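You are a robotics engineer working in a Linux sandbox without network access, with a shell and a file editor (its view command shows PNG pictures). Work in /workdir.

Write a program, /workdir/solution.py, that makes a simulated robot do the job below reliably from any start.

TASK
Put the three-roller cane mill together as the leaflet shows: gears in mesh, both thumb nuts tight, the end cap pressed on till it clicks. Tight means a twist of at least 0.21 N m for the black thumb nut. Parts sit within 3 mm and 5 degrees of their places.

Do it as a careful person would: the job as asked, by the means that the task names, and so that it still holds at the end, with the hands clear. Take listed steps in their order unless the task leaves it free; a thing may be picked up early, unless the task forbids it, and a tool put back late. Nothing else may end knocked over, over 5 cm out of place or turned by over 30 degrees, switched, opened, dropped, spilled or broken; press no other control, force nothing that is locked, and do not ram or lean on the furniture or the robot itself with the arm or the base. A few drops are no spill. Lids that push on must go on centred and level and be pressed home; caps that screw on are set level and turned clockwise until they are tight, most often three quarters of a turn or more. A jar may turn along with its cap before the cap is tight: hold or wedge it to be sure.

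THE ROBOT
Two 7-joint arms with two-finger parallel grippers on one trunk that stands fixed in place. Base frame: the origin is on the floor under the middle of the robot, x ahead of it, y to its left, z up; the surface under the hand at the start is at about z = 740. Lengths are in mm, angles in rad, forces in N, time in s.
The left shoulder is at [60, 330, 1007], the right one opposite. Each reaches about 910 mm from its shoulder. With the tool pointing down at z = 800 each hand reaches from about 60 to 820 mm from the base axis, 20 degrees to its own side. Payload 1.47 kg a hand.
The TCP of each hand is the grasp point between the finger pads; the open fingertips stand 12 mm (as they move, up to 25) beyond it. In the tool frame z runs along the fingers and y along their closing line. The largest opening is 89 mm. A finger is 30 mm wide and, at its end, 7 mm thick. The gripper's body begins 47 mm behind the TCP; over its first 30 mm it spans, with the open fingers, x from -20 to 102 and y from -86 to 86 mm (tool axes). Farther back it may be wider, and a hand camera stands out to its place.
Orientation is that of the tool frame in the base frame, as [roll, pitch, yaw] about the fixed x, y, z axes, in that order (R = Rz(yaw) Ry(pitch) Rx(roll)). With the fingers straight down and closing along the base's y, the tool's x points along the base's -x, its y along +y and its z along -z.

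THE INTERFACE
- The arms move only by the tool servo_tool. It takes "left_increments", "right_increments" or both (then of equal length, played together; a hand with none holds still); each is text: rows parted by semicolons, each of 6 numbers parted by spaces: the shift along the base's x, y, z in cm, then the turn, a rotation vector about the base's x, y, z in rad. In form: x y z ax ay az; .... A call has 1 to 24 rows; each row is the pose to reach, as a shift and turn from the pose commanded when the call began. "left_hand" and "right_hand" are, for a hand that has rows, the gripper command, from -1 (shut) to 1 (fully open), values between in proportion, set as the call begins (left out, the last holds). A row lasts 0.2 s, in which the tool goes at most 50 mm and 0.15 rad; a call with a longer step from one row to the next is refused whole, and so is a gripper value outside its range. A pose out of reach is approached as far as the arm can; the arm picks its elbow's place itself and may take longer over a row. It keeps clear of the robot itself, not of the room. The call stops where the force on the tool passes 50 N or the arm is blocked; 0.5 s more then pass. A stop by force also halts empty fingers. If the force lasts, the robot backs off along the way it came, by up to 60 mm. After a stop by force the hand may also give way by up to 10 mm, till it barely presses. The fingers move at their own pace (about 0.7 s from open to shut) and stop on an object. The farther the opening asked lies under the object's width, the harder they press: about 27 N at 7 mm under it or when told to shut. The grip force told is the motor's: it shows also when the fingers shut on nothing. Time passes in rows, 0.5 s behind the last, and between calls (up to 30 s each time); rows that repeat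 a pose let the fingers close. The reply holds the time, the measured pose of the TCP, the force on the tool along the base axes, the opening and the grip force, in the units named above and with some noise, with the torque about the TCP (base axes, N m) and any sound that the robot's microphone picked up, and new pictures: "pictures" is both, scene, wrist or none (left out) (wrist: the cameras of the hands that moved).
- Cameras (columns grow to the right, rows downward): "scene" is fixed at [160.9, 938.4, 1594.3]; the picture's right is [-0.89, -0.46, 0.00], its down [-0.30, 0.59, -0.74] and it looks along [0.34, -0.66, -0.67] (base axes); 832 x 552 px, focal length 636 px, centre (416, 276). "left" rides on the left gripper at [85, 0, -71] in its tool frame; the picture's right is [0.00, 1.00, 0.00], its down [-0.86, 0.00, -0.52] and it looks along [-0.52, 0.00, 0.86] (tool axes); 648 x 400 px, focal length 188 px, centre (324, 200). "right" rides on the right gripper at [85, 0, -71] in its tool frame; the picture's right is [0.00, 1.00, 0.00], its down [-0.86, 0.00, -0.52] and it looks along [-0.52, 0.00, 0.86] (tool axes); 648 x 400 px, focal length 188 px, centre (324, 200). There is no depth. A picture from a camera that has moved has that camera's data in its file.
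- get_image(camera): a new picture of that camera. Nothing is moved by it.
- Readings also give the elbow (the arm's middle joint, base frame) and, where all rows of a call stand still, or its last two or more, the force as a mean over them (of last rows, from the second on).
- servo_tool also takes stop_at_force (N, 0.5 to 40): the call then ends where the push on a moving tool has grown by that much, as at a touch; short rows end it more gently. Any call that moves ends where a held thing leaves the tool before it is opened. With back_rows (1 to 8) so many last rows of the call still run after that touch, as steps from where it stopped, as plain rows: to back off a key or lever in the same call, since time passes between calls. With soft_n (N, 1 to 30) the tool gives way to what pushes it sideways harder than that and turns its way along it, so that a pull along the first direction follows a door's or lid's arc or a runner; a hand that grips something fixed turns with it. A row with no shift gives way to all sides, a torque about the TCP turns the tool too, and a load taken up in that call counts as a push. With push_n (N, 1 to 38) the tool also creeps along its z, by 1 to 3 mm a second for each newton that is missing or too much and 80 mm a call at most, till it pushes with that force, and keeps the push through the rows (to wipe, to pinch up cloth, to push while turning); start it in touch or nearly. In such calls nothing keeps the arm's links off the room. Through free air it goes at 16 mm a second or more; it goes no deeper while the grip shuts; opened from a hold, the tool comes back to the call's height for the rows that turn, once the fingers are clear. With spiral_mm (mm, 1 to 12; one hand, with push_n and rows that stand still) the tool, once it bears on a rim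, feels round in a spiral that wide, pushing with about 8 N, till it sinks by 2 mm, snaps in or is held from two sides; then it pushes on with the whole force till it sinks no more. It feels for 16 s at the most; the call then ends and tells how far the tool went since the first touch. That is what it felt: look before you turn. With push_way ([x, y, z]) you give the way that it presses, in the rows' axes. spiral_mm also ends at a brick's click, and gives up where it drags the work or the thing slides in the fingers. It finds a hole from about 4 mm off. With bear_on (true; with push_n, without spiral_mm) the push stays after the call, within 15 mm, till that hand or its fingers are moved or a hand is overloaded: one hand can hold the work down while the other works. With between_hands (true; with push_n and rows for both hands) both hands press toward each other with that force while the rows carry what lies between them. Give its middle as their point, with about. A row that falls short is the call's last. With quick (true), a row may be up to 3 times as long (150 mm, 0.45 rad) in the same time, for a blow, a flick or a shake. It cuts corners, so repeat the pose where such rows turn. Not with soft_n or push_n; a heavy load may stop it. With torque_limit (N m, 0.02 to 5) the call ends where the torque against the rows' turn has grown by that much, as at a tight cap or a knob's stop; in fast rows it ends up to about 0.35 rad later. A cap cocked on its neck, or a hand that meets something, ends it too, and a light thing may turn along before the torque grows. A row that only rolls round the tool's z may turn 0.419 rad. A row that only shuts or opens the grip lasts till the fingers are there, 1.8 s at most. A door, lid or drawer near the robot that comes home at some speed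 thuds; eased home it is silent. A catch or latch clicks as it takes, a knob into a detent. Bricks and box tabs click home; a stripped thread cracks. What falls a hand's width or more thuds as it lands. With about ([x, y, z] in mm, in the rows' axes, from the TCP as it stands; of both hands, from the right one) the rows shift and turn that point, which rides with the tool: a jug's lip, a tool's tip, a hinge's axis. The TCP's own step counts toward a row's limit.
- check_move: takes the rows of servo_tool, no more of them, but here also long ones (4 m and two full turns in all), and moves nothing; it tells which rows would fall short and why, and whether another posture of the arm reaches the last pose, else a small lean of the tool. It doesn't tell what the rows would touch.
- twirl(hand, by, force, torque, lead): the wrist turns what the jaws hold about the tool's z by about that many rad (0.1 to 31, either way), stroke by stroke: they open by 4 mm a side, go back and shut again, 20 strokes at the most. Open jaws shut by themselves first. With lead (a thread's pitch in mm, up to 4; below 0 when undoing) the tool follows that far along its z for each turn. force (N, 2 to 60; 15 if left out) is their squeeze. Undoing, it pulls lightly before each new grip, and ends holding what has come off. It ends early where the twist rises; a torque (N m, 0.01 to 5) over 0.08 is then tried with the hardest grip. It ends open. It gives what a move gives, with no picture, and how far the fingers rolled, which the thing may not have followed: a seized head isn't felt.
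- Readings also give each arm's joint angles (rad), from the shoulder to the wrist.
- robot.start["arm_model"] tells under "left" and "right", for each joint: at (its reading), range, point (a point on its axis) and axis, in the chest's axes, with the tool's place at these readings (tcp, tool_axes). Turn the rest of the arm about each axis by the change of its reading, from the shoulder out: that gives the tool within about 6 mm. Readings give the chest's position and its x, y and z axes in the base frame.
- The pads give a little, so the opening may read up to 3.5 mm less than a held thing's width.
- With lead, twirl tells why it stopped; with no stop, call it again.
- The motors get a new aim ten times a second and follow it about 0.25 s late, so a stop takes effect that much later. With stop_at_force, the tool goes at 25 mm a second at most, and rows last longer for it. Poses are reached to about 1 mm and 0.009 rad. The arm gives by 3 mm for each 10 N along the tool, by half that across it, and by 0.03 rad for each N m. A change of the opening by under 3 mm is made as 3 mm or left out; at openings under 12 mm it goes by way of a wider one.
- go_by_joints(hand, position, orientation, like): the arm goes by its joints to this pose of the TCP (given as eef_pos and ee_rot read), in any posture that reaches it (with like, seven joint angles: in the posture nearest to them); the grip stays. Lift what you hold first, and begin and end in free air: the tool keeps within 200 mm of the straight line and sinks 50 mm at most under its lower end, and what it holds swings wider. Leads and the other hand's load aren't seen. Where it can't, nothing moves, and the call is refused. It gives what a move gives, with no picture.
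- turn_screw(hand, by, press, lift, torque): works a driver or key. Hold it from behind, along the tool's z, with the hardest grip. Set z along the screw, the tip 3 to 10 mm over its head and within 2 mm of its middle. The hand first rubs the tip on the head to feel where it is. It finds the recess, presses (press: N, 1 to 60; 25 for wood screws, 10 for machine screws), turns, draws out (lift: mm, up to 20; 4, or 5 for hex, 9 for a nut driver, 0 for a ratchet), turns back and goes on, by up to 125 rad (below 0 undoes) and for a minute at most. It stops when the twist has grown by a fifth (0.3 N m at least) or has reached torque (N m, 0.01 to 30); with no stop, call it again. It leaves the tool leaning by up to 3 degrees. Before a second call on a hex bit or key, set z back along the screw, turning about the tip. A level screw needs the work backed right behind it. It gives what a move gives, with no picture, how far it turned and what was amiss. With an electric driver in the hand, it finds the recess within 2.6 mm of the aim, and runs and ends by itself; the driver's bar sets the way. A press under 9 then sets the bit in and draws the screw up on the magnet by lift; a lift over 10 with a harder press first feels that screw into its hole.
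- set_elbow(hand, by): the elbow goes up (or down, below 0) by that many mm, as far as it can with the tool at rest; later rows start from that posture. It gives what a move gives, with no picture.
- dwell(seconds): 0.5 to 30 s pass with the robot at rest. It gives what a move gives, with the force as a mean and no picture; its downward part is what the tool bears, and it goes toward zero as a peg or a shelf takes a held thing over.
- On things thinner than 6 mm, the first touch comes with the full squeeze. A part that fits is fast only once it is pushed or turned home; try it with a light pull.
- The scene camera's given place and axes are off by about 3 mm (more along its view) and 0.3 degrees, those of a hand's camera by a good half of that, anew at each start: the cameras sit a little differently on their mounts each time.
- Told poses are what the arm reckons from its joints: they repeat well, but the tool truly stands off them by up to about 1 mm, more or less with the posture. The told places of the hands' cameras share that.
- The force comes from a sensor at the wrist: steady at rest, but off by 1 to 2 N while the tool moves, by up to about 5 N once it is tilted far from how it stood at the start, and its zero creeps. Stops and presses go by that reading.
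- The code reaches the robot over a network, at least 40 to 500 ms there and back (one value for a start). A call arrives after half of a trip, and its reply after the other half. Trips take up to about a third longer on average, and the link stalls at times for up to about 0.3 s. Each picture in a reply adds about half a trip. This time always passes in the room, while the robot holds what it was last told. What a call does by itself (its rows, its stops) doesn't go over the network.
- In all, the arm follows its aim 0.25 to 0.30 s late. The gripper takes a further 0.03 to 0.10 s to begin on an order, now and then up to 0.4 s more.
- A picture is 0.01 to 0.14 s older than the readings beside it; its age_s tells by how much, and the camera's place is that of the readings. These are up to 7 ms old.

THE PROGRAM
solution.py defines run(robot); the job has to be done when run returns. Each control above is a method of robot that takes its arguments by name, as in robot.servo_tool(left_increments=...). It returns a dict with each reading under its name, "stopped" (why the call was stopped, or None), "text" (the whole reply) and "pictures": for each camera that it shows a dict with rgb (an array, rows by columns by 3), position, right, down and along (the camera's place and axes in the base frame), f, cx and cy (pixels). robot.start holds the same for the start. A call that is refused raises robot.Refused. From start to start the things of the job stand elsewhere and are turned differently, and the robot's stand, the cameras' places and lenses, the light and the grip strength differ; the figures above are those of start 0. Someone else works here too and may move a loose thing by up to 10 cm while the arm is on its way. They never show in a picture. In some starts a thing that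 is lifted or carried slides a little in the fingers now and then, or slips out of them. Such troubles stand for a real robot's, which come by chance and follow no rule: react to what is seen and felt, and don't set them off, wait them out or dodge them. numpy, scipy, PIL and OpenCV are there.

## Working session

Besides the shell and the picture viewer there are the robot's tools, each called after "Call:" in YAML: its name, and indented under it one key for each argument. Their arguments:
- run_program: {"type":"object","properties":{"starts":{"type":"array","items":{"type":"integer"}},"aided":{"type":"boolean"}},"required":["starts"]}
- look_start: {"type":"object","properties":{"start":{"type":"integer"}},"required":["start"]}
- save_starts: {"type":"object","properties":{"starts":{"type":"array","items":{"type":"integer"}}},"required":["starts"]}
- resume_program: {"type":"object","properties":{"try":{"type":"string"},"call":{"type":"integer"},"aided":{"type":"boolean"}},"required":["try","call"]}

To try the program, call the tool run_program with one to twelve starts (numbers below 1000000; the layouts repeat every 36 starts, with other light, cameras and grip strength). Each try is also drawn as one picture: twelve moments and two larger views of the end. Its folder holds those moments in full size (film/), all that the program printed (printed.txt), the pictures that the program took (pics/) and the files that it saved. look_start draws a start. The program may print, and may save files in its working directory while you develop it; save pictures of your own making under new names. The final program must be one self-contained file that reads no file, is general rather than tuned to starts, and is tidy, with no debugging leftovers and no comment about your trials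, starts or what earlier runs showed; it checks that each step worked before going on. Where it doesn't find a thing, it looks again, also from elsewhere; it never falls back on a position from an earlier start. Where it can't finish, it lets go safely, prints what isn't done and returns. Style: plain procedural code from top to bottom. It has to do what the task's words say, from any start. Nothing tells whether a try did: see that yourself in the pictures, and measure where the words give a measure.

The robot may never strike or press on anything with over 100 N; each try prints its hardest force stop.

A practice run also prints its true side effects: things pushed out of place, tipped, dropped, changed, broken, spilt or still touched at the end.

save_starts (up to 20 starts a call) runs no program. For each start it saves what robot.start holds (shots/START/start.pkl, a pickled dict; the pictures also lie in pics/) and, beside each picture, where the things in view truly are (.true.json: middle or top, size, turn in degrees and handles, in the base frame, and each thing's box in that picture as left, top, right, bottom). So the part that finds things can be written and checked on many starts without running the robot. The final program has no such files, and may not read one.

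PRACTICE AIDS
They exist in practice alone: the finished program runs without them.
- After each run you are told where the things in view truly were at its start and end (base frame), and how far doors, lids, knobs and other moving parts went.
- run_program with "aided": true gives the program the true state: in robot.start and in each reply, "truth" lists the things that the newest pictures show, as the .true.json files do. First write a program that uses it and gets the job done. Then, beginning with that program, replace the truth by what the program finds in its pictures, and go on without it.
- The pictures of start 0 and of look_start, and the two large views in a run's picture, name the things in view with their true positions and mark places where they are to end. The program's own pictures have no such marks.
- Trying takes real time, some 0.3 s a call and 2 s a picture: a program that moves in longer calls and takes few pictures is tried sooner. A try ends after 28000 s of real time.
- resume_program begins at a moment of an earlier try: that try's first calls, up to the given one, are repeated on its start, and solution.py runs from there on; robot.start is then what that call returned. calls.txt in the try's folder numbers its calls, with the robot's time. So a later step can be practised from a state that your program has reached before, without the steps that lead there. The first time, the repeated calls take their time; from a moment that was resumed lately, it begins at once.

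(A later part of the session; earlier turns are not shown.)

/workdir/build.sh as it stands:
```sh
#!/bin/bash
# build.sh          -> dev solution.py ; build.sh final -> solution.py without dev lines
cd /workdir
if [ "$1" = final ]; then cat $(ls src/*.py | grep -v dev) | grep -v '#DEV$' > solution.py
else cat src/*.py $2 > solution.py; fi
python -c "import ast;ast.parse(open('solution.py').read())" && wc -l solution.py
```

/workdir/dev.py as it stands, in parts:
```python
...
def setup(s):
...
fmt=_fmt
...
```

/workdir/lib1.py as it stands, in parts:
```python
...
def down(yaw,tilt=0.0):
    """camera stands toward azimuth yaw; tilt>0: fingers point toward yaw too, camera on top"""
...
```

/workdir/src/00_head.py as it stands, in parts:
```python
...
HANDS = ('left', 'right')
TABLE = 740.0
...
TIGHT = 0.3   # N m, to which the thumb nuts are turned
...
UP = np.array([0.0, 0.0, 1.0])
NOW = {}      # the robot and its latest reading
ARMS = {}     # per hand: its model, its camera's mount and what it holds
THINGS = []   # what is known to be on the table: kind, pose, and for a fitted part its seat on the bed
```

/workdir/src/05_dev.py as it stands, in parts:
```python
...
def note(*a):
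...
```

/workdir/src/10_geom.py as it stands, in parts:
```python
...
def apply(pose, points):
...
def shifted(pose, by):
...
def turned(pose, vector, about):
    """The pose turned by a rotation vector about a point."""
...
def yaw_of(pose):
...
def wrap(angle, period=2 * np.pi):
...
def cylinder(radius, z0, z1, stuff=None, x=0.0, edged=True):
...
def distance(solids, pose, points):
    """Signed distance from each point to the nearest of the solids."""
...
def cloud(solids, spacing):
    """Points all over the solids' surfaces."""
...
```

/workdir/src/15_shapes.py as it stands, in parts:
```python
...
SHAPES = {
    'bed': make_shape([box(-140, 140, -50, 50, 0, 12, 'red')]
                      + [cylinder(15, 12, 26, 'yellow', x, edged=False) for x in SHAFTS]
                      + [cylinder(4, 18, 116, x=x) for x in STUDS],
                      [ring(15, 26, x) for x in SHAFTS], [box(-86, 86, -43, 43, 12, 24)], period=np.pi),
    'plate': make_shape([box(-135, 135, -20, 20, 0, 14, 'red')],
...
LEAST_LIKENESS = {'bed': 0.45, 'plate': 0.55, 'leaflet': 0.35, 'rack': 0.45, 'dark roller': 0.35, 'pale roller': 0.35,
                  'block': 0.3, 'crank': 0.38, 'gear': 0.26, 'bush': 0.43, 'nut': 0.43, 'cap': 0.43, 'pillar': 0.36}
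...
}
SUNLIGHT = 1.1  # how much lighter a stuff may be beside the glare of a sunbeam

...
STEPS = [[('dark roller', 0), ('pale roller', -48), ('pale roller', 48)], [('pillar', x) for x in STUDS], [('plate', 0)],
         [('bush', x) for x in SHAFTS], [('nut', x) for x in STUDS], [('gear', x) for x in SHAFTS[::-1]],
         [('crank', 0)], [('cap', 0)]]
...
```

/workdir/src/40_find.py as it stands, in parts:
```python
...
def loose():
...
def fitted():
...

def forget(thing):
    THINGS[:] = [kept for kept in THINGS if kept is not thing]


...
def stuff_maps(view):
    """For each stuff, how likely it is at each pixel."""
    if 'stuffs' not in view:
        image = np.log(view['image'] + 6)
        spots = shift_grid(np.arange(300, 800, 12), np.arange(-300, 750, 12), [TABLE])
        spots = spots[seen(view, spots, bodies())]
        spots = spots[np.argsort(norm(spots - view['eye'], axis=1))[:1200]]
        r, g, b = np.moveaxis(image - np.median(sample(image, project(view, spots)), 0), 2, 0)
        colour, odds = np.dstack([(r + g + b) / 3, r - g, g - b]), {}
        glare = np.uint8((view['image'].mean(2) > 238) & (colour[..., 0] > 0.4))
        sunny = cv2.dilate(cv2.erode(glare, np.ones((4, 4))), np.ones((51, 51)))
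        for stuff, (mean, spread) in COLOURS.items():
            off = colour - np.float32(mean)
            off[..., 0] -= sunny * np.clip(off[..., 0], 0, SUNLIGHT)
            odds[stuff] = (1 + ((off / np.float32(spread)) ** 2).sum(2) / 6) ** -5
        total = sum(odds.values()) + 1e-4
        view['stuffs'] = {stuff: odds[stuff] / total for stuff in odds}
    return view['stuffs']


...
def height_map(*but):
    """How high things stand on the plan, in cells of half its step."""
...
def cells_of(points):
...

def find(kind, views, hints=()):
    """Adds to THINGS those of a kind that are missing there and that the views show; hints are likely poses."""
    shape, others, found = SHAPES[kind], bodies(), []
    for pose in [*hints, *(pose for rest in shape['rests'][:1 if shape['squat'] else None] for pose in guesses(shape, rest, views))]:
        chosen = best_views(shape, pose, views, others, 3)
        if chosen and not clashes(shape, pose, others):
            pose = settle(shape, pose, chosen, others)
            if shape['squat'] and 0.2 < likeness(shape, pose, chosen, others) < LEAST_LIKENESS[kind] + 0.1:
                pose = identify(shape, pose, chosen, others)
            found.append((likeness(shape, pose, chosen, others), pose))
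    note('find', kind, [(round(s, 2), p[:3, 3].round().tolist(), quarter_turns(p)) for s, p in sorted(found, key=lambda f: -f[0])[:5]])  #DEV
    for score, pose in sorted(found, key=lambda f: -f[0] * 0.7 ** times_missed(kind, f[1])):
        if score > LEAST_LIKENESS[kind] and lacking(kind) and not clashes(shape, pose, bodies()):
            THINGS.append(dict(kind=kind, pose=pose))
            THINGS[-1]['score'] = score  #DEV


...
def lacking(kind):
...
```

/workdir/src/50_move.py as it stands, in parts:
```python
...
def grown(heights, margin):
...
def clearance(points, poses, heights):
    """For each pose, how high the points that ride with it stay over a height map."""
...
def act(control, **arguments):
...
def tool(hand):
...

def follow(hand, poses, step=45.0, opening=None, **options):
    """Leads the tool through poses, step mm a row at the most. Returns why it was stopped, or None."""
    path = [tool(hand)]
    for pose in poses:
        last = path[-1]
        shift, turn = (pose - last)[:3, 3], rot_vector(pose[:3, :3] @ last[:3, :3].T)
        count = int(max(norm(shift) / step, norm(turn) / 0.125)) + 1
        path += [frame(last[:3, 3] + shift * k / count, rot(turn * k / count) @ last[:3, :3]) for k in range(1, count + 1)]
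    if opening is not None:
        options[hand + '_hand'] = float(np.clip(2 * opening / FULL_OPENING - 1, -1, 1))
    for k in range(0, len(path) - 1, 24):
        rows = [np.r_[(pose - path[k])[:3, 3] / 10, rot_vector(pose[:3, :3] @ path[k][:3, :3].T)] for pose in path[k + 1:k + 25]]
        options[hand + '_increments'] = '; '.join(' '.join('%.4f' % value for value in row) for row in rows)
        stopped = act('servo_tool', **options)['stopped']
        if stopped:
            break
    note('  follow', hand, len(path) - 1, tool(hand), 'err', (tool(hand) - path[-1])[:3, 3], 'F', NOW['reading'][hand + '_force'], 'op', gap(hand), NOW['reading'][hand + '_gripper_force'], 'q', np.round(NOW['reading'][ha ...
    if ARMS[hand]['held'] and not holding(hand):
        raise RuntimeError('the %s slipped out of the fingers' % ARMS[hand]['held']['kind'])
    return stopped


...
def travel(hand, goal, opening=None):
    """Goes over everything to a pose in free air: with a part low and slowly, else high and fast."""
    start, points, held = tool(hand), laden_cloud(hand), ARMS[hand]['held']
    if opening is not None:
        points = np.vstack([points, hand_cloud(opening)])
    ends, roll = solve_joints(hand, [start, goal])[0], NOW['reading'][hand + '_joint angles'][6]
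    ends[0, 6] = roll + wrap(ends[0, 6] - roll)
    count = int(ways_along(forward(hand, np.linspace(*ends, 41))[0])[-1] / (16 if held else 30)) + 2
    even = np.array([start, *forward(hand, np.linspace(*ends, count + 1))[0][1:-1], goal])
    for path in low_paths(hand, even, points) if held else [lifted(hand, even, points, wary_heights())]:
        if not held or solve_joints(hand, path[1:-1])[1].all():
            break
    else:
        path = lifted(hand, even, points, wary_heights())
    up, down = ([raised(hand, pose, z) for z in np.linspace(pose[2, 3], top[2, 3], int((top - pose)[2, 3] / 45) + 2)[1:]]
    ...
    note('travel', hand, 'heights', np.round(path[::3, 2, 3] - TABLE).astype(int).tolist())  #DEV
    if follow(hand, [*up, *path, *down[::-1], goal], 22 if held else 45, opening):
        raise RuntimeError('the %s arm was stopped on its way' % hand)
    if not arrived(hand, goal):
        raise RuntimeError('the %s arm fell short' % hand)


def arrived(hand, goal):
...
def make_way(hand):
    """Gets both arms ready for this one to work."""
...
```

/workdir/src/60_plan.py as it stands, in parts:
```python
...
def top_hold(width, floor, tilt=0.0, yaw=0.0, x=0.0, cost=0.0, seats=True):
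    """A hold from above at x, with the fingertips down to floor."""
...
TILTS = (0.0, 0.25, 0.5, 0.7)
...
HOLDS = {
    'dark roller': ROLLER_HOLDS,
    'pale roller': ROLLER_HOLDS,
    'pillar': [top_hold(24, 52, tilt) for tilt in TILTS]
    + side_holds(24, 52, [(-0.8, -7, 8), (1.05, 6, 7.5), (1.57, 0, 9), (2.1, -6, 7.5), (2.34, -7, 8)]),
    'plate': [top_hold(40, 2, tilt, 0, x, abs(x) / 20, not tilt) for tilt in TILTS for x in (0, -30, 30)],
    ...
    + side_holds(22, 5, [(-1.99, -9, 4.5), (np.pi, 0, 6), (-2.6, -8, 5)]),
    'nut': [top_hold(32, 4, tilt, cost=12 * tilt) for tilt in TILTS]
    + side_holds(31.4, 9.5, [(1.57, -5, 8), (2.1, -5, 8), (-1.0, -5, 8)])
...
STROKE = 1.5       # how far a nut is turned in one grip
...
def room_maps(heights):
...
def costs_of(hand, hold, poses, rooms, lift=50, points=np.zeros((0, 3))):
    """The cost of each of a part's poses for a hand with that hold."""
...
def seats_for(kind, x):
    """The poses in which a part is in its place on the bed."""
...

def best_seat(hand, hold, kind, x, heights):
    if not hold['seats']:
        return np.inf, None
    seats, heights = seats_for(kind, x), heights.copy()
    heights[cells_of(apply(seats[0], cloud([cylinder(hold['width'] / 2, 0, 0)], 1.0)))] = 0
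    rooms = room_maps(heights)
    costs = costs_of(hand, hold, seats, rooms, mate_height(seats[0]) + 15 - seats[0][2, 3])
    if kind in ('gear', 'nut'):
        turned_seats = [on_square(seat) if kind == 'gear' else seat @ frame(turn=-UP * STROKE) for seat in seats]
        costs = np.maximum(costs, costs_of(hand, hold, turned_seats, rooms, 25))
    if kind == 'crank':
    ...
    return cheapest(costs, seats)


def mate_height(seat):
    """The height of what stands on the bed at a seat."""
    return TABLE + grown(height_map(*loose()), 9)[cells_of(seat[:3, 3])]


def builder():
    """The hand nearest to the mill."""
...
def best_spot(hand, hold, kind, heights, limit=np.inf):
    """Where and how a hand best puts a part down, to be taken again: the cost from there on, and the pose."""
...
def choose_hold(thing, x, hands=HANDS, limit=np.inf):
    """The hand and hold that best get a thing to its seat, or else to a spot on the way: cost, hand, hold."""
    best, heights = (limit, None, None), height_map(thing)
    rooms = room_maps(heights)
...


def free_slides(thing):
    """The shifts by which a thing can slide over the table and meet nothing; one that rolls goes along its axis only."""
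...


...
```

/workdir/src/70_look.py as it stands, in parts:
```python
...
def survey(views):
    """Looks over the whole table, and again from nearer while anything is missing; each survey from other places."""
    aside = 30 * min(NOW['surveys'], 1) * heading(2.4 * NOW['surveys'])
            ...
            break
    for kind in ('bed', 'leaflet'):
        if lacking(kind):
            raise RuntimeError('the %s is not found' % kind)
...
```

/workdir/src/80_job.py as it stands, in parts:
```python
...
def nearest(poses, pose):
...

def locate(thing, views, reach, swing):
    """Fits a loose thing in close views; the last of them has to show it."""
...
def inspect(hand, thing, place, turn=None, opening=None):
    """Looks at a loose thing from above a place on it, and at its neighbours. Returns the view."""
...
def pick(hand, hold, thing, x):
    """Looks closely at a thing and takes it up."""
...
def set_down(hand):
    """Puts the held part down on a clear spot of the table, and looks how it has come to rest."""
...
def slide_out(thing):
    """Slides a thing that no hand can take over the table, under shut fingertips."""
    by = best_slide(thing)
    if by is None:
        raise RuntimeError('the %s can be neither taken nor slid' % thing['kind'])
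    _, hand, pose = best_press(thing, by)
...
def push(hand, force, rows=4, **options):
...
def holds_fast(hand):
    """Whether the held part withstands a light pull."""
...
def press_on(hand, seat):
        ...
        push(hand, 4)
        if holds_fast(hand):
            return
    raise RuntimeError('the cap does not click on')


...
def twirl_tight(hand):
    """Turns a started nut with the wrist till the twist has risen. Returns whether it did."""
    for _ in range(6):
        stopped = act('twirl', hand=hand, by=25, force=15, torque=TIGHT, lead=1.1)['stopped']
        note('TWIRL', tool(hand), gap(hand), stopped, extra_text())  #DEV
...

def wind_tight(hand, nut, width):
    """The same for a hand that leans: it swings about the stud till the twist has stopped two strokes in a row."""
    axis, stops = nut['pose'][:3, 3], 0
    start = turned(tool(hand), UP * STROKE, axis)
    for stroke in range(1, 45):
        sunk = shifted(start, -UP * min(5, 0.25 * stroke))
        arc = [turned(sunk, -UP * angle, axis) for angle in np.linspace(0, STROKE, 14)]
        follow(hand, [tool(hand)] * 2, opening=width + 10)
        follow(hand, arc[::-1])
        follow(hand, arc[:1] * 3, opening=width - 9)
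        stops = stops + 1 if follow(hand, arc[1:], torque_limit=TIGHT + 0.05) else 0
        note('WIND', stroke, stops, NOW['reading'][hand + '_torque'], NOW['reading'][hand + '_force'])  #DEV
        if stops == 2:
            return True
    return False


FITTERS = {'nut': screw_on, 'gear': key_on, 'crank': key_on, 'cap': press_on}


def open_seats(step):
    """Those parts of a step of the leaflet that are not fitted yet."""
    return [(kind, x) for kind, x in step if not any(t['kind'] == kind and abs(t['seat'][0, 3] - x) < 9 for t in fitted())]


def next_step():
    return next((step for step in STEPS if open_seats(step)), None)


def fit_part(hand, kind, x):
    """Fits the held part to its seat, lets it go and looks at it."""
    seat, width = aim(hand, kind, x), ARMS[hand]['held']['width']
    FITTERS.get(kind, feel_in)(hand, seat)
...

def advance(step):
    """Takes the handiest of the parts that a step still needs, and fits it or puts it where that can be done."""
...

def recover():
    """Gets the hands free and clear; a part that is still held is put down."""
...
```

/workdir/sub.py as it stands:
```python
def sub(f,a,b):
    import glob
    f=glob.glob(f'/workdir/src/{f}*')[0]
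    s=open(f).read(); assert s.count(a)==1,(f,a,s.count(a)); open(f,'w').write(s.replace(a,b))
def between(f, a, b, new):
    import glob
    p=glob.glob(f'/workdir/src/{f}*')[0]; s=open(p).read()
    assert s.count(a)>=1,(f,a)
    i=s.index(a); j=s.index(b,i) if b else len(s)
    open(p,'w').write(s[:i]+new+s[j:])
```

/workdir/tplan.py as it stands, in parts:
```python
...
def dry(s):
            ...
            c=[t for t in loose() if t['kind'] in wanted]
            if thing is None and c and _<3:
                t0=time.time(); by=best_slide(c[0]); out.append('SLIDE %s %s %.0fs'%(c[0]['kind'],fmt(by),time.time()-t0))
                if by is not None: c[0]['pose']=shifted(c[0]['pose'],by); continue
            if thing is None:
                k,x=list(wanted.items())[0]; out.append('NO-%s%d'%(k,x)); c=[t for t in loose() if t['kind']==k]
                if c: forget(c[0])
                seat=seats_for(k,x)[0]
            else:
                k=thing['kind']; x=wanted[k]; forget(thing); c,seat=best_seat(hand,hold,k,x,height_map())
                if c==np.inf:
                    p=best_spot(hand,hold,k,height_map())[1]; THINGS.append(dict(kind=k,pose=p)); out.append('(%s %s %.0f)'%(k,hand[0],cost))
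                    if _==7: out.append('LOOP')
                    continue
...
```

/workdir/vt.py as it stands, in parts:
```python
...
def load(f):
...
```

View /workdir/v/m.png

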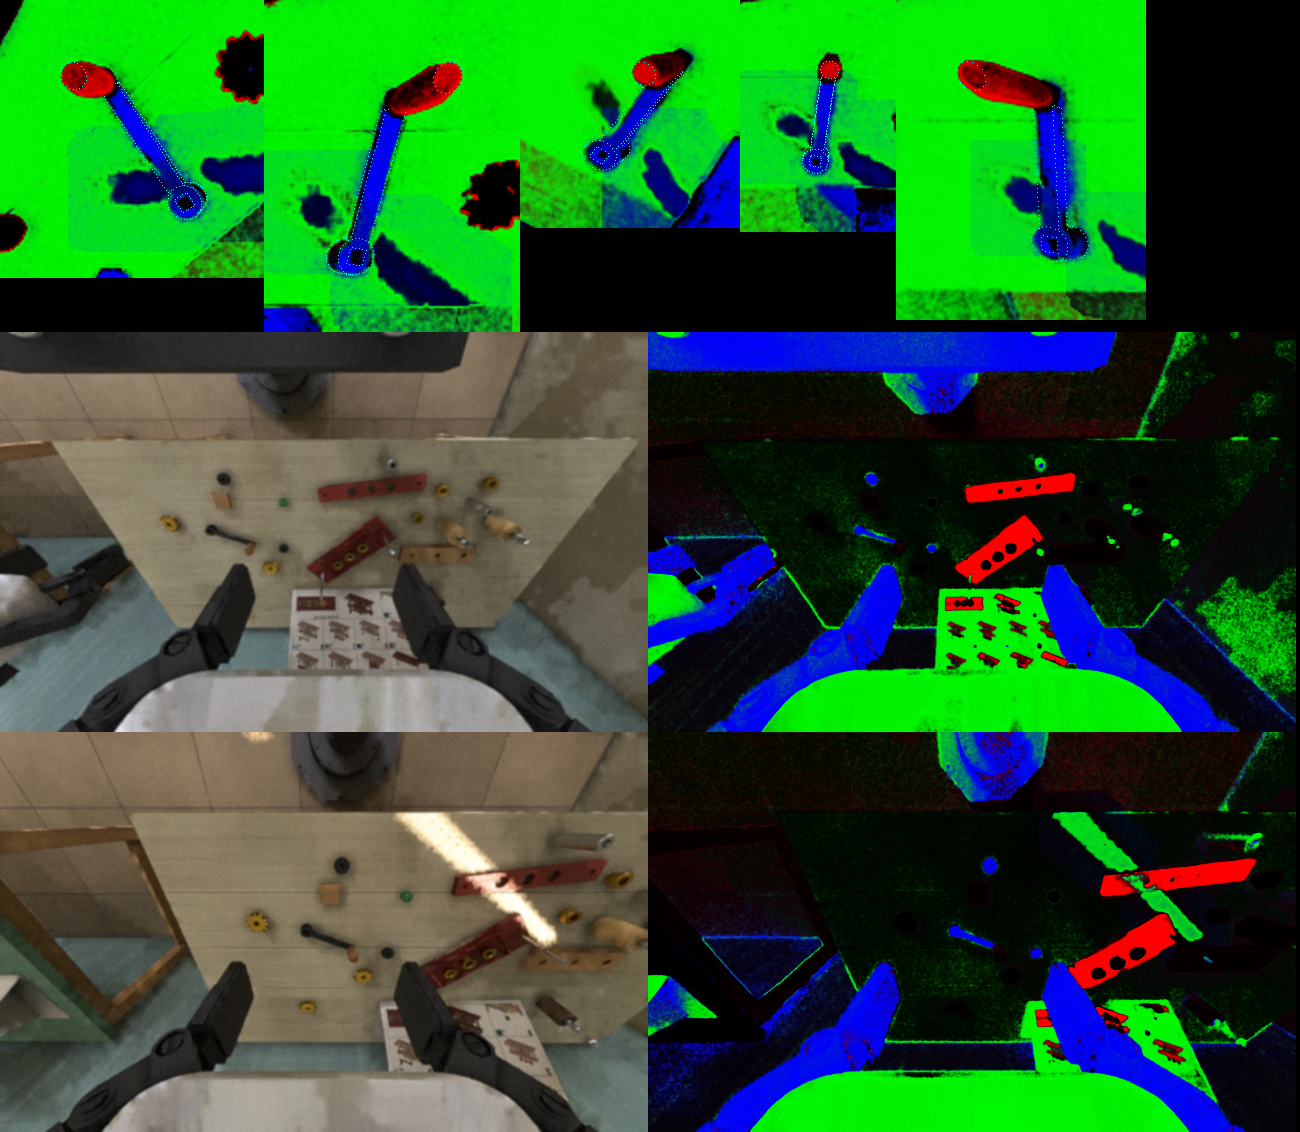

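```bash
cd /workdir; cat > /tmp/e.py <<'E'
from sub import *
sub('15', 'SUNLIGHT = 1.1', 'SUNLIGHT = 1.4')
sub('40', '''        sunny = cv2.dilate(cv2.erode(glare, np.ones((4, 4))), np.ones((51, 51)))
''', '''        glare = cv2.morphologyEx(glare, cv2.MORPH_OPEN, np.ones((4, 4)))
        sunny = cv2.dilate(glare, np.ones((47, 47)))
''')
sub('40', '''        total = sum(odds.values()) + 1e-4
''', '''        odds['table'] += 5 * glare
        total = sum(odds.values()) + 1e-4
''')
sub('40', '''def find(kind, views, hints=()):
    """Adds to THINGS those of a kind that are missing there and that the views show; hints are likely poses."""''',
'''def find(kind, views, hints=(), sure=1.0):
    """Adds to THINGS those of a kind that are missing there and that the views show so surely; hints are likely poses."""''')
sub('40', "if score > LEAST_LIKENESS[kind] and lacking(kind)", "if score > sure * LEAST_LIKENESS[kind] and lacking(kind)")
sub('70', '''    for kind in ('bed', 'leaflet'):
''', '''    for kind in dict(next_step()):
        if lacking(kind):
            find(kind, views, sure=0.65)
    for kind in ('bed', 'leaflet'):
''')
sub('70', '''    """Looks over the whole table, and again from nearer while anything is missing; each survey from other places."""''',
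'''    """Looks over the whole table, and again from nearer if anything is missing; each survey from other places.

    For a part that is needed now even a faint likeness is taken, as it is looked at closely before it is picked up.
    """''')
sub('40', '''def forget(thing):
    THINGS[:] = [kept for kept in THINGS if kept is not thing]
''', '''def open_seats(step):
    """Those parts of a step of the leaflet that are not fitted yet."""
    return [(kind, x) for kind, x in step if not any(t['kind'] == kind and abs(t['seat'][0, 3] - x) < 9 for t in fitted())]


def next_step():
    return next((step for step in STEPS if open_seats(step)), None)


def forget(thing):
    THINGS[:] = [kept for kept in THINGS if kept is not thing]
''')
between('80', 'def open_seats', 'def fit_part', '')
# follow / travel
sub('50', '''def follow(hand, poses, step=45.0, opening=None, **options):
    """Leads the tool through poses, step mm a row at the most. Returns why it was stopped, or None."""
    path = [tool(hand)]
''', '''def follow(hand, poses, step=45.0, opening=None, commanded=None, **options):
    """Leads the tool through poses, step mm a row at the most. Returns why it was stopped, or None.

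    commanded is the pose last asked for, where the tool may be held off it.
    """
    path = [tool(hand) if commanded is None else commanded]
''')
sub('50', '''    if follow(hand, [*up, *path, *down[::-1], goal], 22 if held else 45, opening):
        raise RuntimeError('the %s arm was stopped on its way' % hand)
    if not arrived(hand, goal):
        raise RuntimeError('the %s arm fell short' % hand)
''', '''    tight = clearance(points, [goal], grown(height_map(), 12))[0] < 0
    if (follow(hand, [*up, *path] + [*down[::-1], goal] * (not tight), 22 if held else 45, opening)
            or tight and follow(hand, [*down[::-1], goal], 10, stop_at_force=12)):
        raise RuntimeError('the %s arm was stopped on its way' % hand)
    if not arrived(hand, goal) and (follow(hand, [goal], 10, stop_at_force=12) or not arrived(hand, goal)):
        raise RuntimeError('the %s arm fell short' % hand)
''')
# seats
sub('60', "'nut': [top_hold(32, 4, tilt, cost=12 * tilt) for tilt in TILTS]", "'nut': [top_hold(32, 4, tilt) for tilt in TILTS]")
between('60', 'def best_seat', "    if kind in ('gear', 'nut'):", '''def best_seat(hand, hold, kind, x, heights):
    """The cost of fitting a part so held at x, and its pose there. A nut is held aslant only where it has to be."""
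    if x is None or not hold['seats'] or (kind == 'nut' and hold is not HOLDS[kind][0] and any(
            best_seat(one, HOLDS[kind][0], kind, x, heights)[0] < np.inf for one in {hand, builder()})):
        return np.inf, None
    seats, heights = seats_for(kind, x), heights.copy()
    heights[cells_of(apply(seats[0], cloud([cylinder(hold['width'] / 2, 0, 0)], 1.0)))] = 0
    rooms = room_maps(heights)
    costs = costs_of(hand, hold, seats, rooms, max(mate_height(seats[0]) + 15, mate_height(seats[0], 45)) - seats[0][2, 3])
''')
sub('60', '''def mate_height(seat):
    """The height of what stands on the bed at a seat."""
    return TABLE + grown(height_map(*loose()), 9)[cells_of(seat[:3, 3])]''', '''def mate_height(seat, within=9):
    """The height of what stands on the bed at a seat."""
    return TABLE + grown(height_map(*loose()), within)[cells_of(seat[:3, 3])]''')
sub('60', '''def free_slides(thing):''', '''def in_the_way(thing, x):
    """A loose part that can be put elsewhere and without which a thing can be taken; or None."""
    points = apply(thing['pose'], SHAPES[thing['kind']]['cloud'][::5])
    for other in loose():
        if other is not thing and other['kind'] in HOLDS and distance(SHAPES[other['kind']]['solids'], other['pose'], points).min() < 70:
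            forget(other)
            frees = choose_hold(thing, x)[0] < np.inf
            THINGS.append(other)
            if frees and choose_hold(other, None)[0] < np.inf:
                return other
    return None


def free_slides(thing):''')
sub('60', '''    """The hand and hold that best get a thing to its seat, or else''', '''    """The hand and hold that best get a thing to its seat at x, or else''')
# job
between('80', 'def wind_tight', 'FITTERS', '''def wind_tight(hand, nut, width):
    """The same for a hand that leans: it swings about the stud till the twist has stopped two strokes in a row."""
    axis, at, stops = nut['pose'][:3, 3], tool(hand), 0
    start = turned(at, UP * STROKE, axis)
    for stroke in range(1, 50):
        sunk = shifted(start, -UP * min(5, 0.25 * stroke))
        arc = [turned(sunk, -UP * angle, axis) for angle in np.linspace(0, STROKE, 14)]
        follow(hand, [at] * 2, opening=width + 12, commanded=at)
        follow(hand, arc[arc.index(nearest(arc, at))::-1] + arc[:1], commanded=at)
        follow(hand, arc[:1] * 3, opening=width - 9, commanded=arc[0])
        stopped = follow(hand, arc[1:], commanded=arc[0], torque_limit=TIGHT)
        at, stops = (tool(hand), stops + 1) if stopped else (arc[-1], 0)
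        note('WIND', stroke, stops, NOW['reading'][hand + '_torque'], NOW['reading'][hand + '_force'])  #DEV
        if stops == 2:
            return True
    return False


''')
sub('80', "follow(hand, arc[arc.index(nearest(arc, at))::-1] + arc[:1], commanded=at)", "follow(hand, arc[:1 + round(13 * wrap(yaw_of(start) - yaw_of(at)) / STROKE)][::-1] + arc[:1], commanded=at)")
sub('80', '''        if holds_fast(hand):
            push(hand, 2)
            return
''', '''        if holds_fast(hand):
            return
''')
sub('80', '''    for _ in range(6):
        stopped = act('twirl\'''', '''    push(hand, 2)
    for _ in range(6):
        stopped = act('twirl\'''')
between('80', "    if thing is None:\n        return make_reachable", 'def recover', '''    if thing is None:
        make_reachable(spares[0], wanted[spares[0]['kind']])
    else:
        note('STEP', thing['kind'], wanted[thing['kind']], 'cost', cost, hand, hold['cost'], thing['pose'])  #DEV
        take_on(hand, hold, thing, wanted[thing['kind']])


''')
sub('80', 'def advance(step):', '''def take_on(hand, hold, thing, x):
    """Picks a thing up, and fits it at x if the hold allows; else it is put down where it is handier."""
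    make_way(hand)
    pick(hand, hold, thing, x)
    if best_seat(hand, ARMS[hand]['held']['hold'], thing['kind'], x, height_map())[0] < np.inf:
        fit_part(hand, thing['kind'], x)
    else:
        set_down(hand)


def make_reachable(thing, x):
    """Looks closely at a thing that seems to offer no hold. If that is so, a neighbour is moved or the thing slid out."""
    middle = apply(thing['pose'], SHAPES[thing['kind']]['middle'])
    hand = min(HANDS, key=lambda one: abs(norm((ARMS[one]['shoulder'] - middle)[:2]) - 450))
    make_way(hand)
    inspect(hand, thing, middle, None, 60)
    if choose_hold(thing, x)[0] == np.inf:
        other = in_the_way(thing, x)
        note('BLOCKED', thing['kind'], other and other['kind'])  #DEV
        if other:
            take_on(*choose_hold(other, None)[1:], other, None)
        else:
            slide_out(thing)


def advance(step):''')
sub('80', '''    if by is None:
        raise RuntimeError('the %s can be neither taken nor slid' % thing['kind'])''', '''    if by is None:
        rule_out(thing, 'can be neither taken nor slid')''')
sub('80', '''        forget(thing)
        NOW['missed'].append(thing)
        raise RuntimeError('the %s is not where it was' % thing['kind'])
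''', '''        rule_out(thing, 'is not where it was')
''')
sub('80', 'def locate(', '''def rule_out(thing, why):
    """Drops a find that has come to nothing, so that others go first from now on."""
    forget(thing)
    NOW['missed'].append(thing)
    raise RuntimeError('the %s %s' % (thing['kind'], why))


def locate(''')
s=open('/workdir/tplan.py').read()
s=s.replace("""            if thing is None and c and _<3:
""","""            if thing is None and c and _<3:
                o=in_the_way(c[0],wanted[c[0]['kind']])
                if o:
                    _,h,ho=choose_hold(o,None); forget(o); o['pose']=best_spot(h,ho,o['kind'],height_map())[1]; THINGS.append(o); out.append('CLEAR %s for %s'%(o['kind'],c[0]['kind'])); continue
""")
open('/workdir/tplan.py','w').write(s)
E
./py /tmp/e.py; ./build.sh; ./py smoke.py | cut -c1-100; cat > /tmp/a.py <<'E'
from dev import *
import pickle,glob
st=setup(20); f=sorted(glob.glob('runs/021_start20/state_*.pkl'))[3]; a,b,c,r,n=pickle.load(open(f,'rb')); THINGS[:]=a; ARMS.update(b); NOW.update(n,reading=r)
t=[t for t in loose() if t['kind']=='dark roller'][0]; print(f,fmt(t['pose']),choose_hold(t,0)[0],[fmt(b) for b in free_slides(t)]); o=in_the_way(t,0); print(o and (o['kind'],fmt(o['pose'])))
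print([(o['kind'],fmt(o['pose'])[:14]) for o in THINGS if norm(o['pose'][:2,3]-[729,553])<160])
E
./py /tmp/a.py; (./py tplan.py 11 26 20 29 & ./py tplan.py 1 14 0 2; wait)
```

```text
1892 solution.py
Trying again: the dark roller is not where it was
Trying again: the mill does not look as it should
Not done: a dark roller is not fitted; a pale roller is not fitted; a pale roller is not fitted; a p
runs/021_start20/state_053.pkl <659.7 552.7 764.5|-0.0 89.5 0.0> inf []
('bush', '<732.5 594.8 740.3|0.0 0.0 -0.0>')
[('rack', '<610.8 497.4 7'), ('dark roller', '<659.7 552.7 7'), ('bush', '<732.5 594.8 7')]
1 <617.0 52.0 74 -7 l far 735 unseen [] crank l 11 14s
11 <507.0 126.0 7 -90 l far 551 unseen [] (pale roller l 15) SLIDE plate [-17.22, 41.57, 0.0] 4s (nut r 11) 19s
14 <698.0 256.0 7 -175 l far 758 unseen ['block'] (pale roller l 14) (nut l 10) (gear r 9) crank l 10 17s
26 <609.0 273.0 7 -78 l far 599 unseen [] (dark roller l 14) SLIDE plate [-27.72, 11.48, 0.0] 4s (gear r 12) (crank r 11) (cap l 11) 19s
0 <607.0 176.0 7 -87 l far 616 unseen [] (gear r 9) (gear r 9) 15s
20 <547.0 204.0 7 -86 l far 552 unseen [] CLEAR bush for dark roller (dark roller l 14) (gear r 9) 14s
2 <599.0 206.0 7 -92 l far 587 unseen [] CLEAR bush for dark roller (dark roller l 13) (bush l 10) (gear l 10) (gear r 11) crank l 7 (cap r 9) 15s
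29 <631.0 216.0 7 -89 l far 618 unseen [] plate l 11 (bush l 10) (bush l 12) (nut l 10) (nut r 9) (gear r 9) (gear r 9) (gear r 10) 28s
```

Call:
run_program:
  starts: [1,14,20,29,34,3,5,7]
  aided: true

```text
start 1: the program ran to its end; ended at 1314 s after 483 calls; force stops 0; side effects: none; picture: runs/022_start1/film.png
truly, at the start (base frame, mm): red mill bed middle [617.0, 52.0, 798.0], turned -7.0 degrees; pale short roller middle [762.0, 422.0, 799.0], turned -83.0 degrees; brass bush middle [429.0, 478.0, 751.0], turned 146.0 degrees; yellow gear middle [527.0, -239.0, 746.0], turned 17.0 degrees; dark long roller middle [402.0, 314.0, 810.0], turned -85.0 degrees; brass bush middle [383.0, 64.0, 751.0], turned 23.0 degrees; yellow gear middle [657.0, -174.0, 746.0], turned -3.0 degrees; pale short roller middle [551.0, 467.0, 799.0], turned -144.0 degrees; brass bush middle [503.0, 347.0, 751.0], turned 157.0 degrees; yellow gear middle [409.0, -164.0, 746.0], turned -102.0 degrees; aluminium pillar middle [401.0, 553.0, 777.0], turned 7.0 degrees; aluminium pillar middle [588.0, 603.0, 777.0], turned 32.0 degrees; red bridge plate middle [576.0, 210.0, 747.0], turned -173.0 degrees; mill crank middle [540.0, -114.0, 767.0], turned -92.0 degrees; black thumb nut middle [629.0, -345.0, 747.0], turned -180.0 degrees; black thumb nut middle [735.0, -271.0, 747.0], turned -6.0 degrees
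truly, at the end (base frame, mm): red mill bed middle [617.0, 51.0, 798.0], turned -7.0 degrees; pale short roller middle [664.0, 46.0, 815.0], turned -82.0 degrees; brass bush middle [569.0, 57.0, 846.0], turned 94.0 degrees; yellow gear middle [617.0, 52.0, 863.0], turned 84.0 degrees; dark long roller middle [617.0, 52.0, 827.0], turned -96.0 degrees; yellow gear middle [569.0, 57.0, 863.0], turned 8.0 degrees; pale short roller middle [569.0, 57.0, 815.0], turned -172.0 degrees; brass bush middle [617.0, 51.0, 846.0], turned 121.0 degrees; yellow gear middle [664.0, 46.0, 863.0], turned -82.0 degrees; aluminium pillar middle [500.0, 66.0, 797.0], turned -76.0 degrees; aluminium pillar middle [734.0, 37.0, 797.0], turned -20.0 degrees; red bridge plate middle [616.0, 51.0, 841.0], turned 173.0 degrees; mill crank middle [558.0, 58.0, 897.0], turned 174.0 degrees; black thumb nut middle [500.0, 66.0, 855.0], turned 80.0 degrees; green end cap middle [617.0, 52.0, 897.0], turned -130.0 degrees; wooden roller holder middle [660.0, 450.0, 749.0], turned -90.0 degrees
Trying again: the gear slipped out of the fingers
The mill is together.

start 14: the program ran to its end; ended at 1294 s after 509 calls; force stops 0; side effects: none; picture: runs/022_start14/film.png
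truly, at the start (base frame, mm): red mill bed middle [698.0, 256.0, 798.0], turned 5.0 degrees; pale short roller middle [786.0, 657.0, 763.0], turned 165.0 degrees; brass bush middle [606.0, 415.0, 751.0], turned 41.0 degrees; yellow gear middle [489.0, 16.0, 746.0], turned -162.0 degrees; dark long roller middle [572.0, 633.0, 810.0], turned 4.0 degrees; brass bush middle [448.0, 411.0, 751.0], turned -31.0 degrees; yellow gear middle [624.0, -44.0, 746.0], turned -53.0 degrees; pale short roller middle [587.0, 498.0, 799.0], turned -120.0 degrees; brass bush middle [431.0, 281.0, 751.0], turned 84.0 degrees; yellow gear middle [665.0, -231.0, 746.0], turned 46.0 degrees; aluminium pillar middle [639.0, 152.0, 777.0], turned 48.0 degrees; aluminium pillar middle [493.0, 529.0, 777.0], turned -178.0 degrees; red bridge plate middle [502.0, 226.0, 747.0], turned -86.0 degrees; mill crank middle [528.0, -118.0, 771.0], turned -91.0 degrees; black thumb nut middle [581.0, 82.0, 747.0], turned -18.0 degrees; black thumb nut middle [758.0, 151.0, 747.0], turned 65.0 degrees
truly, at the end (base frame, mm): red mill bed middle [698.0, 256.0, 798.0], turned 5.0 degrees; pale short roller middle [746.0, 260.0, 815.0], turned 20.0 degrees; yellow gear middle [746.0, 260.0, 863.0], turned -161.0 degrees; dark long roller middle [698.0, 256.0, 827.0], turned 94.0 degrees; yellow gear middle [650.0, 252.0, 863.0], turned -70.0 degrees; pale short roller middle [650.0, 252.0, 815.0], turned -161.0 degrees; yellow gear middle [698.0, 257.0, 863.0], turned 94.0 degrees; aluminium pillar middle [580.0, 245.0, 797.0], turned 54.0 degrees; aluminium pillar middle [815.0, 267.0, 797.0], turned -143.0 degrees; red bridge plate middle [698.0, 256.0, 841.0], turned 5.0 degrees; mill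 crank middle [639.0, 253.0, 897.0], turned -176.0 degrees; black thumb nut middle [580.0, 246.0, 855.0], turned 29.0 degrees; black thumb nut middle [815.0, 267.0, 855.0], turned 114.0 degrees; green end cap middle [697.0, 256.0, 897.0], turned -49.0 degrees; wooden roller holder middle [712.0, 493.0, 749.0], turned -104.0 degrees
The mill is together.

start 20: the program ran to its end; ended at 1479 s after 496 calls; force stops 0; side effects: none; picture: runs/022_start20/film.png
truly, at the start (base frame, mm): red mill bed middle [547.0, 204.0, 798.0], turned -86.0 degrees; pale short roller middle [440.0, 571.0, 799.0], turned -162.0 degrees; brass bush middle [505.0, -7.0, 751.0], turned -46.0 degrees; yellow gear middle [691.0, 220.0, 746.0], turned 79.0 degrees; dark long roller middle [729.0, 553.0, 763.0], turned 90.0 degrees; brass bush middle [731.0, 597.0, 751.0], turned -152.0 degrees; yellow gear middle [554.0, -78.0, 746.0], turned 168.0 degrees; pale short roller middle [698.0, 362.0, 799.0], turned 82.0 degrees; brass bush middle [499.0, 690.0, 751.0], turned -20.0 degrees; yellow gear middle [690.0, -100.0, 746.0], turned 117.0 degrees; aluminium pillar middle [439.0, 400.0, 777.0], turned 7.0 degrees; aluminium pillar middle [379.0, 465.0, 777.0], turned -134.0 degrees; red bridge plate middle [340.0, 195.0, 747.0], turned -86.0 degrees; mill crank middle [393.0, -28.0, 767.0], turned 152.0 degrees; black thumb nut middle [450.0, 254.0, 747.0], turned -114.0 degrees; black thumb nut middle [651.0, 80.0, 747.0], turned 8.0 degrees
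truly, at the end (base frame, mm): red mill bed middle [547.0, 204.0, 798.0], turned -86.0 degrees; pale short roller middle [550.0, 156.0, 815.0], turned 109.0 degrees; yellow gear middle [550.0, 156.0, 863.0], turned 19.0 degrees; dark long roller middle [547.0, 204.0, 827.0], turned -86.0 degrees; yellow gear middle [544.0, 251.0, 863.0], turned 109.0 degrees; pale short roller middle [544.0, 252.0, 816.0], turned 19.0 degrees; yellow gear middle [547.0, 203.0, 863.0], turned 93.0 degrees; aluminium pillar middle [539.0, 322.0, 797.0], turned -4.0 degrees; aluminium pillar middle [555.0, 86.0, 797.0], turned 170.0 degrees; red bridge plate middle [547.0, 204.0, 841.0], turned -86.0 degrees; mill crank middle [551.0, 144.0, 897.0], turned -86.0 degrees; black thumb nut middle [539.0, 322.0, 855.0], turned 11.0 degrees; black thumb nut middle [555.0, 86.0, 855.0], turned 56.0 degrees; green end cap middle [547.0, 203.0, 897.0], turned -46.0 degrees; wooden roller holder middle [610.0, 500.0, 749.0], turned -90.0 degrees
Trying again: the bush slipped out of the fingers
Trying again: the gear slipped out of the fingers
Trying again: the crank slipped out of the fingers
The mill is together.

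start 29: the program ran to its end; ended at 1979 s after 649 calls; force stops 0; side effects: none; picture: runs/022_start29/film.png
truly, at the start (base frame, mm): red mill bed middle [631.0, 216.0, 798.0], turned -89.0 degrees; pale short roller middle [625.0, 655.0, 799.0], turned 86.0 degrees; brass bush middle [770.0, 228.0, 751.0], turned -9.0 degrees; yellow gear middle [557.0, -191.0, 746.0], turned 161.0 degrees; dark long roller middle [770.0, 446.0, 810.0], turned -160.0 degrees; brass bush middle [520.0, 613.0, 751.0], turned -156.0 degrees; yellow gear middle [709.0, -77.0, 746.0], turned 6.0 degrees; pale short roller middle [594.0, 531.0, 799.0], turned 141.0 degrees; brass bush middle [822.0, 572.0, 751.0], turned 150.0 degrees; yellow gear middle [761.0, -196.0, 746.0], turned 102.0 degrees; aluminium pillar middle [447.0, 316.0, 777.0], turned 121.0 degrees; aluminium pillar middle [454.0, 550.0, 777.0], turned 61.0 degrees; red bridge plate middle [540.0, 288.0, 747.0], turned -90.0 degrees; mill crank middle [555.0, 28.0, 767.0], turned 8.0 degrees; black thumb nut middle [736.0, 90.0, 747.0], turned -31.0 degrees; black thumb nut middle [652.0, -177.0, 747.0], turned 1.0 degrees
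truly, at the end (base frame, mm): red mill bed middle [631.0, 216.0, 798.0], turned -89.0 degrees; pale short roller middle [632.0, 169.0, 816.0], turned 16.0 degrees; yellow gear middle [633.0, 168.0, 863.0], turned -164.0 degrees; dark long roller middle [632.0, 216.0, 827.0], turned -179.0 degrees; yellow gear middle [631.0, 265.0, 863.0], turned 16.0 degrees; pale short roller middle [631.0, 265.0, 815.0], turned 106.0 degrees; yellow gear middle [632.0, 215.0, 863.0], turned 91.0 degrees; aluminium pillar middle [630.0, 335.0, 797.0], turned 107.0 degrees; aluminium pillar middle [633.0, 98.0, 797.0], turned 2.0 degrees; red bridge plate middle [631.0, 217.0, 841.0], turned -89.0 degrees; mill crank middle [633.0, 156.0, 897.0], turned -89.0 degrees; black thumb nut middle [633.0, 98.0, 855.0], turned 80.0 degrees; black thumb nut middle [629.0, 334.0, 855.0], turned 117.0 degrees; green end cap middle [632.0, 215.0, 897.0], turned 156.0 degrees; wooden roller holder middle [710.0, 550.0, 749.0], turned -90.0 degrees
Trying again: the fingers met something beside the plate
Trying again: the fingers met something beside the plate
Trying again: the fingers met something beside the plate
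Trying again: the fingers met something beside the plate
Trying again: the fingers met something beside the plate
Trying again: the fingers met something beside the plate
Trying again: the fingers met something beside the plate
Trying again: the fingers met something beside the plate
Trying again: the fingers met something beside the plate
Trying again: the fingers met something beside the plate
The mill is together.

start 34: the program ran to its end; ended at 1206 s after 389 calls; force stops 0; side effects: none; picture: runs/022_start34/film.png
truly, at the start (base frame, mm): red mill bed middle [609.0, 279.0, 798.0], turned 133.0 degrees; pale short roller middle [498.0, 670.0, 799.0], turned 131.0 degrees; brass bush middle [483.0, 456.0, 751.0], turned -76.0 degrees; yellow gear middle [670.0, 25.0, 746.0], turned 44.0 degrees; dark long roller middle [767.0, 573.0, 810.0], turned 55.0 degrees; brass bush middle [387.0, 612.0, 751.0], turned -89.0 degrees; yellow gear middle [503.0, -236.0, 746.0], turned 176.0 degrees; pale short roller middle [508.0, 542.0, 799.0], turned -63.0 degrees; brass bush middle [404.0, 498.0, 751.0], turned 88.0 degrees; yellow gear middle [800.0, -133.0, 746.0], turned -130.0 degrees; aluminium pillar middle [332.0, 343.0, 777.0], turned -23.0 degrees; aluminium pillar middle [438.0, 590.0, 777.0], turned 99.0 degrees; red bridge plate middle [402.0, 320.0, 747.0], turned -83.0 degrees; mill crank middle [548.0, -70.0, 767.0], turned 64.0 degrees; black thumb nut middle [377.0, -48.0, 747.0], turned -20.0 degrees; black thumb nut middle [589.0, 77.0, 747.0], turned -139.0 degrees
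truly, at the end (base frame, mm): red mill bed middle [609.0, 279.0, 798.0], turned 133.0 degrees; pale short roller middle [577.0, 314.0, 815.0], turned 58.0 degrees; yellow gear middle [577.0, 314.0, 863.0], turned -33.0 degrees; dark long roller middle [609.0, 279.0, 827.0], turned 43.0 degrees; yellow gear middle [609.0, 278.0, 863.0], turned -137.0 degrees; pale short roller middle [642.0, 244.0, 816.0], turned -122.0 degrees; yellow gear middle [643.0, 243.0, 863.0], turned -122.0 degrees; aluminium pillar middle [529.0, 366.0, 797.0], turned -9.0 degrees; red bridge plate middle [610.0, 279.0, 841.0], turned -47.0 degrees; mill crank middle [650.0, 235.0, 897.0], turned -47.0 degrees; black thumb nut middle [529.0, 365.0, 855.0], turned 129.0 degrees; green end cap middle [609.0, 278.0, 897.0], turned -108.0 degrees; wooden roller holder middle [610.0, 550.0, 749.0], turned -90.0 degrees
The mill is together.

start 3: the program ran to its end; ended at 1030 s after 348 calls; force stops 0; side effects: none; picture: runs/022_start3/film.png
truly, at the start (base frame, mm): red mill bed middle [532.0, 103.0, 798.0], turned -89.0 degrees; pale short roller middle [521.0, 308.0, 799.0], turned 11.0 degrees; brass bush middle [378.0, 458.0, 751.0], turned 116.0 degrees; yellow gear middle [662.0, 69.0, 746.0], turned -54.0 degrees; dark long roller middle [478.0, 380.0, 810.0], turned -175.0 degrees; brass bush middle [524.0, 486.0, 751.0], turned -116.0 degrees; yellow gear middle [555.0, -115.0, 746.0], turned 41.0 degrees; pale short roller middle [748.0, 526.0, 799.0], turned -80.0 degrees; brass bush middle [684.0, 331.0, 751.0], turned 84.0 degrees; yellow gear middle [685.0, -333.0, 746.0], turned -110.0 degrees; aluminium pillar middle [682.0, 275.0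, 777.0], turned 108.0 degrees; aluminium pillar middle [651.0, 216.0, 777.0], turned 158.0 degrees; red bridge plate middle [413.0, 115.0, 747.0], turned -88.0 degrees; mill crank middle [417.0, -73.0, 767.0], turned 175.0 degrees; black thumb nut middle [326.0, 109.0, 747.0], turned -175.0 degrees; black thumb nut middle [537.0, -192.0, 747.0], turned 49.0 degrees
truly, at the end (base frame, mm): red mill bed middle [532.0, 103.0, 798.0], turned -89.0 degrees; pale short roller middle [533.0, 55.0, 816.0], turned -11.0 degrees; yellow gear middle [533.0, 55.0, 863.0], turned -104.0 degrees; dark long roller middle [532.0, 103.0, 827.0], turned -179.0 degrees; yellow gear middle [530.0, 151.0, 863.0], turned -11.0 degrees; pale short roller middle [530.0, 151.0, 816.0], turned 172.0 degrees; yellow gear middle [532.0, 103.0, 863.0], turned 1.0 degrees; aluminium pillar middle [530.0, 221.0, 797.0], turned 78.0 degrees; aluminium pillar middle [533.0, -15.0, 797.0], turned 129.0 degrees; red bridge plate middle [532.0, 102.0, 841.0], turned -89.0 degrees; mill crank middle [534.0, 44.0, 897.0], turned -89.0 degrees; black thumb nut middle [534.0, -15.0, 855.0], turned -105.0 degrees; black thumb nut middle [530.0, 221.0, 855.0], turned 124.0 degrees; green end cap middle [532.0, 102.0, 897.0], turned -98.0 degrees; wooden roller holder middle [610.0, 400.0, 749.0], turned -90.0 degrees; wooden rest block middle [435.0, -220.0, 745.0], turned -90.0 degrees
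The mill is together.

start 5: the program ran to its end; ended at 1142 s after 389 calls; force stops 0; side effects: none; picture: runs/022_start5/film.png
truly, at the start (base frame, mm): red mill bed middle [577.0, 124.0, 798.0], turned -80.0 degrees; pale short roller middle [569.0, 475.0, 799.0], turned 171.0 degrees; brass bush middle [731.0, 94.0, 751.0], turned 91.0 degrees; yellow gear middle [705.0, -88.0, 746.0], turned 2.0 degrees; dark long roller middle [857.0, 433.0, 810.0], turned -178.0 degrees; brass bush middle [469.0, 299.0, 751.0], turned 96.0 degrees; yellow gear middle [809.0, -203.0, 746.0], turned 72.0 degrees; pale short roller middle [420.0, 498.0, 799.0], turned 43.0 degrees; brass bush middle [783.0, 601.0, 751.0], turned 38.0 degrees; yellow gear middle [654.0, -266.0, 746.0], turned 79.0 degrees; aluminium pillar middle [746.0, 363.0, 777.0], turned -61.0 degrees; aluminium pillar middle [720.0, 245.0, 777.0], turned 32.0 degrees; red bridge plate middle [442.0, 131.0, 747.0], turned 86.0 degrees; mill crank middle [503.0, -159.0, 771.0], turned -56.0 degrees; black thumb nut middle [605.0, -124.0, 747.0], turned -43.0 degrees; black thumb nut middle [725.0, 162.0, 747.0], turned -104.0 degrees
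truly, at the end (base frame, mm): red mill bed middle [577.0, 124.0, 798.0], turned -80.0 degrees; pale short roller middle [585.0, 77.0, 815.0], turned 115.0 degrees; brass bush middle [586.0, 77.0, 846.0], turned 95.0 degrees; yellow gear middle [586.0, 76.0, 863.0], turned 25.0 degrees; dark long roller middle [577.0, 124.0, 827.0], turned 99.0 degrees; yellow gear middle [569.0, 172.0, 863.0], turned 115.0 degrees; pale short roller middle [569.0, 171.0, 816.0], turned 25.0 degrees; brass bush middle [569.0, 171.0, 846.0], turned -41.0 degrees; yellow gear middle [578.0, 123.0, 863.0], turned -171.0 degrees; aluminium pillar middle [557.0, 240.0, 797.0], turned -96.0 degrees; aluminium pillar middle [598.0, 8.0, 797.0], turned 13.0 degrees; red bridge plate middle [577.0, 124.0, 841.0], turned 100.0 degrees; mill crank middle [587.0, 64.0, 897.0], turned -81.0 degrees; black thumb nut middle [557.0, 240.0, 855.0], turned 69.0 degrees; black thumb nut middle [597.0, 8.0, 855.0], turned -77.0 degrees; green end cap middle [578.0, 123.0, 897.0], turned -145.0 degrees
The mill is together.

start 7: the program ran to its end; ended at 1173 s after 373 calls; force stops 0; side effects: none; picture: runs/022_start7/film.png
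truly, at the start (base frame, mm): red mill bed middle [531.0, 297.0, 798.0], turned -96.0 degrees; pale short roller middle [496.0, 523.0, 799.0], turned -11.0 degrees; brass bush middle [397.0, 631.0, 751.0], turned 0.0 degrees; yellow gear middle [695.0, 67.0, 746.0], turned 44.0 degrees; dark long roller middle [574.0, 805.0, 810.0], turned 98.0 degrees; brass bush middle [517.0, 652.0, 751.0], turned -100.0 degrees; yellow gear middle [548.0, 17.0, 746.0], turned 49.0 degrees; pale short roller middle [693.0, 302.0, 799.0], turned 72.0 degrees; brass bush middle [678.0, 505.0, 751.0], turned -68.0 degrees; yellow gear middle [675.0, 181.0, 746.0], turned 90.0 degrees; aluminium pillar middle [321.0, 371.0, 777.0], turned 90.0 degrees; aluminium pillar middle [379.0, 575.0, 777.0], turned 168.0 degrees; red bridge plate middle [379.0, 292.0, 747.0], turned -92.0 degrees; mill crank middle [413.0, 60.0, 767.0], turned -14.0 degrees; black thumb nut middle [649.0, 419.0, 747.0], turned -157.0 degrees; black thumb nut middle [587.0, -107.0, 747.0], turned -103.0 degrees
truly, at the end (base frame, mm): red mill bed middle [530.0, 297.0, 798.0], turned -95.0 degrees; pale short roller middle [526.0, 250.0, 815.0], turned -81.0 degrees; brass bush middle [531.0, 297.0, 846.0], turned -35.0 degrees; yellow gear middle [531.0, 297.0, 863.0], turned 85.0 degrees; dark long roller middle [531.0, 297.0, 827.0], turned -5.0 degrees; brass bush middle [526.0, 250.0, 846.0], turned -140.0 degrees; yellow gear middle [526.0, 250.0, 863.0], turned 9.0 degrees; pale short roller middle [535.0, 346.0, 816.0], turned 100.0 degrees; brass bush middle [535.0, 346.0, 846.0], turned -140.0 degrees; yellow gear middle [536.0, 346.0, 863.0], turned -170.0 degrees; aluminium pillar middle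 [542.0, 414.0, 797.0], turned 99.0 degrees; aluminium pillar middle [520.0, 180.0, 797.0], turned 118.0 degrees; red bridge plate middle [531.0, 298.0, 841.0], turned -95.0 degrees; mill crank middle [526.0, 239.0, 898.0], turned -95.0 degrees; black thumb nut middle [542.0, 414.0, 855.0], turned -119.0 degrees; black thumb nut middle [519.0, 180.0, 855.0], turned -15.0 degrees
The mill is together.
```

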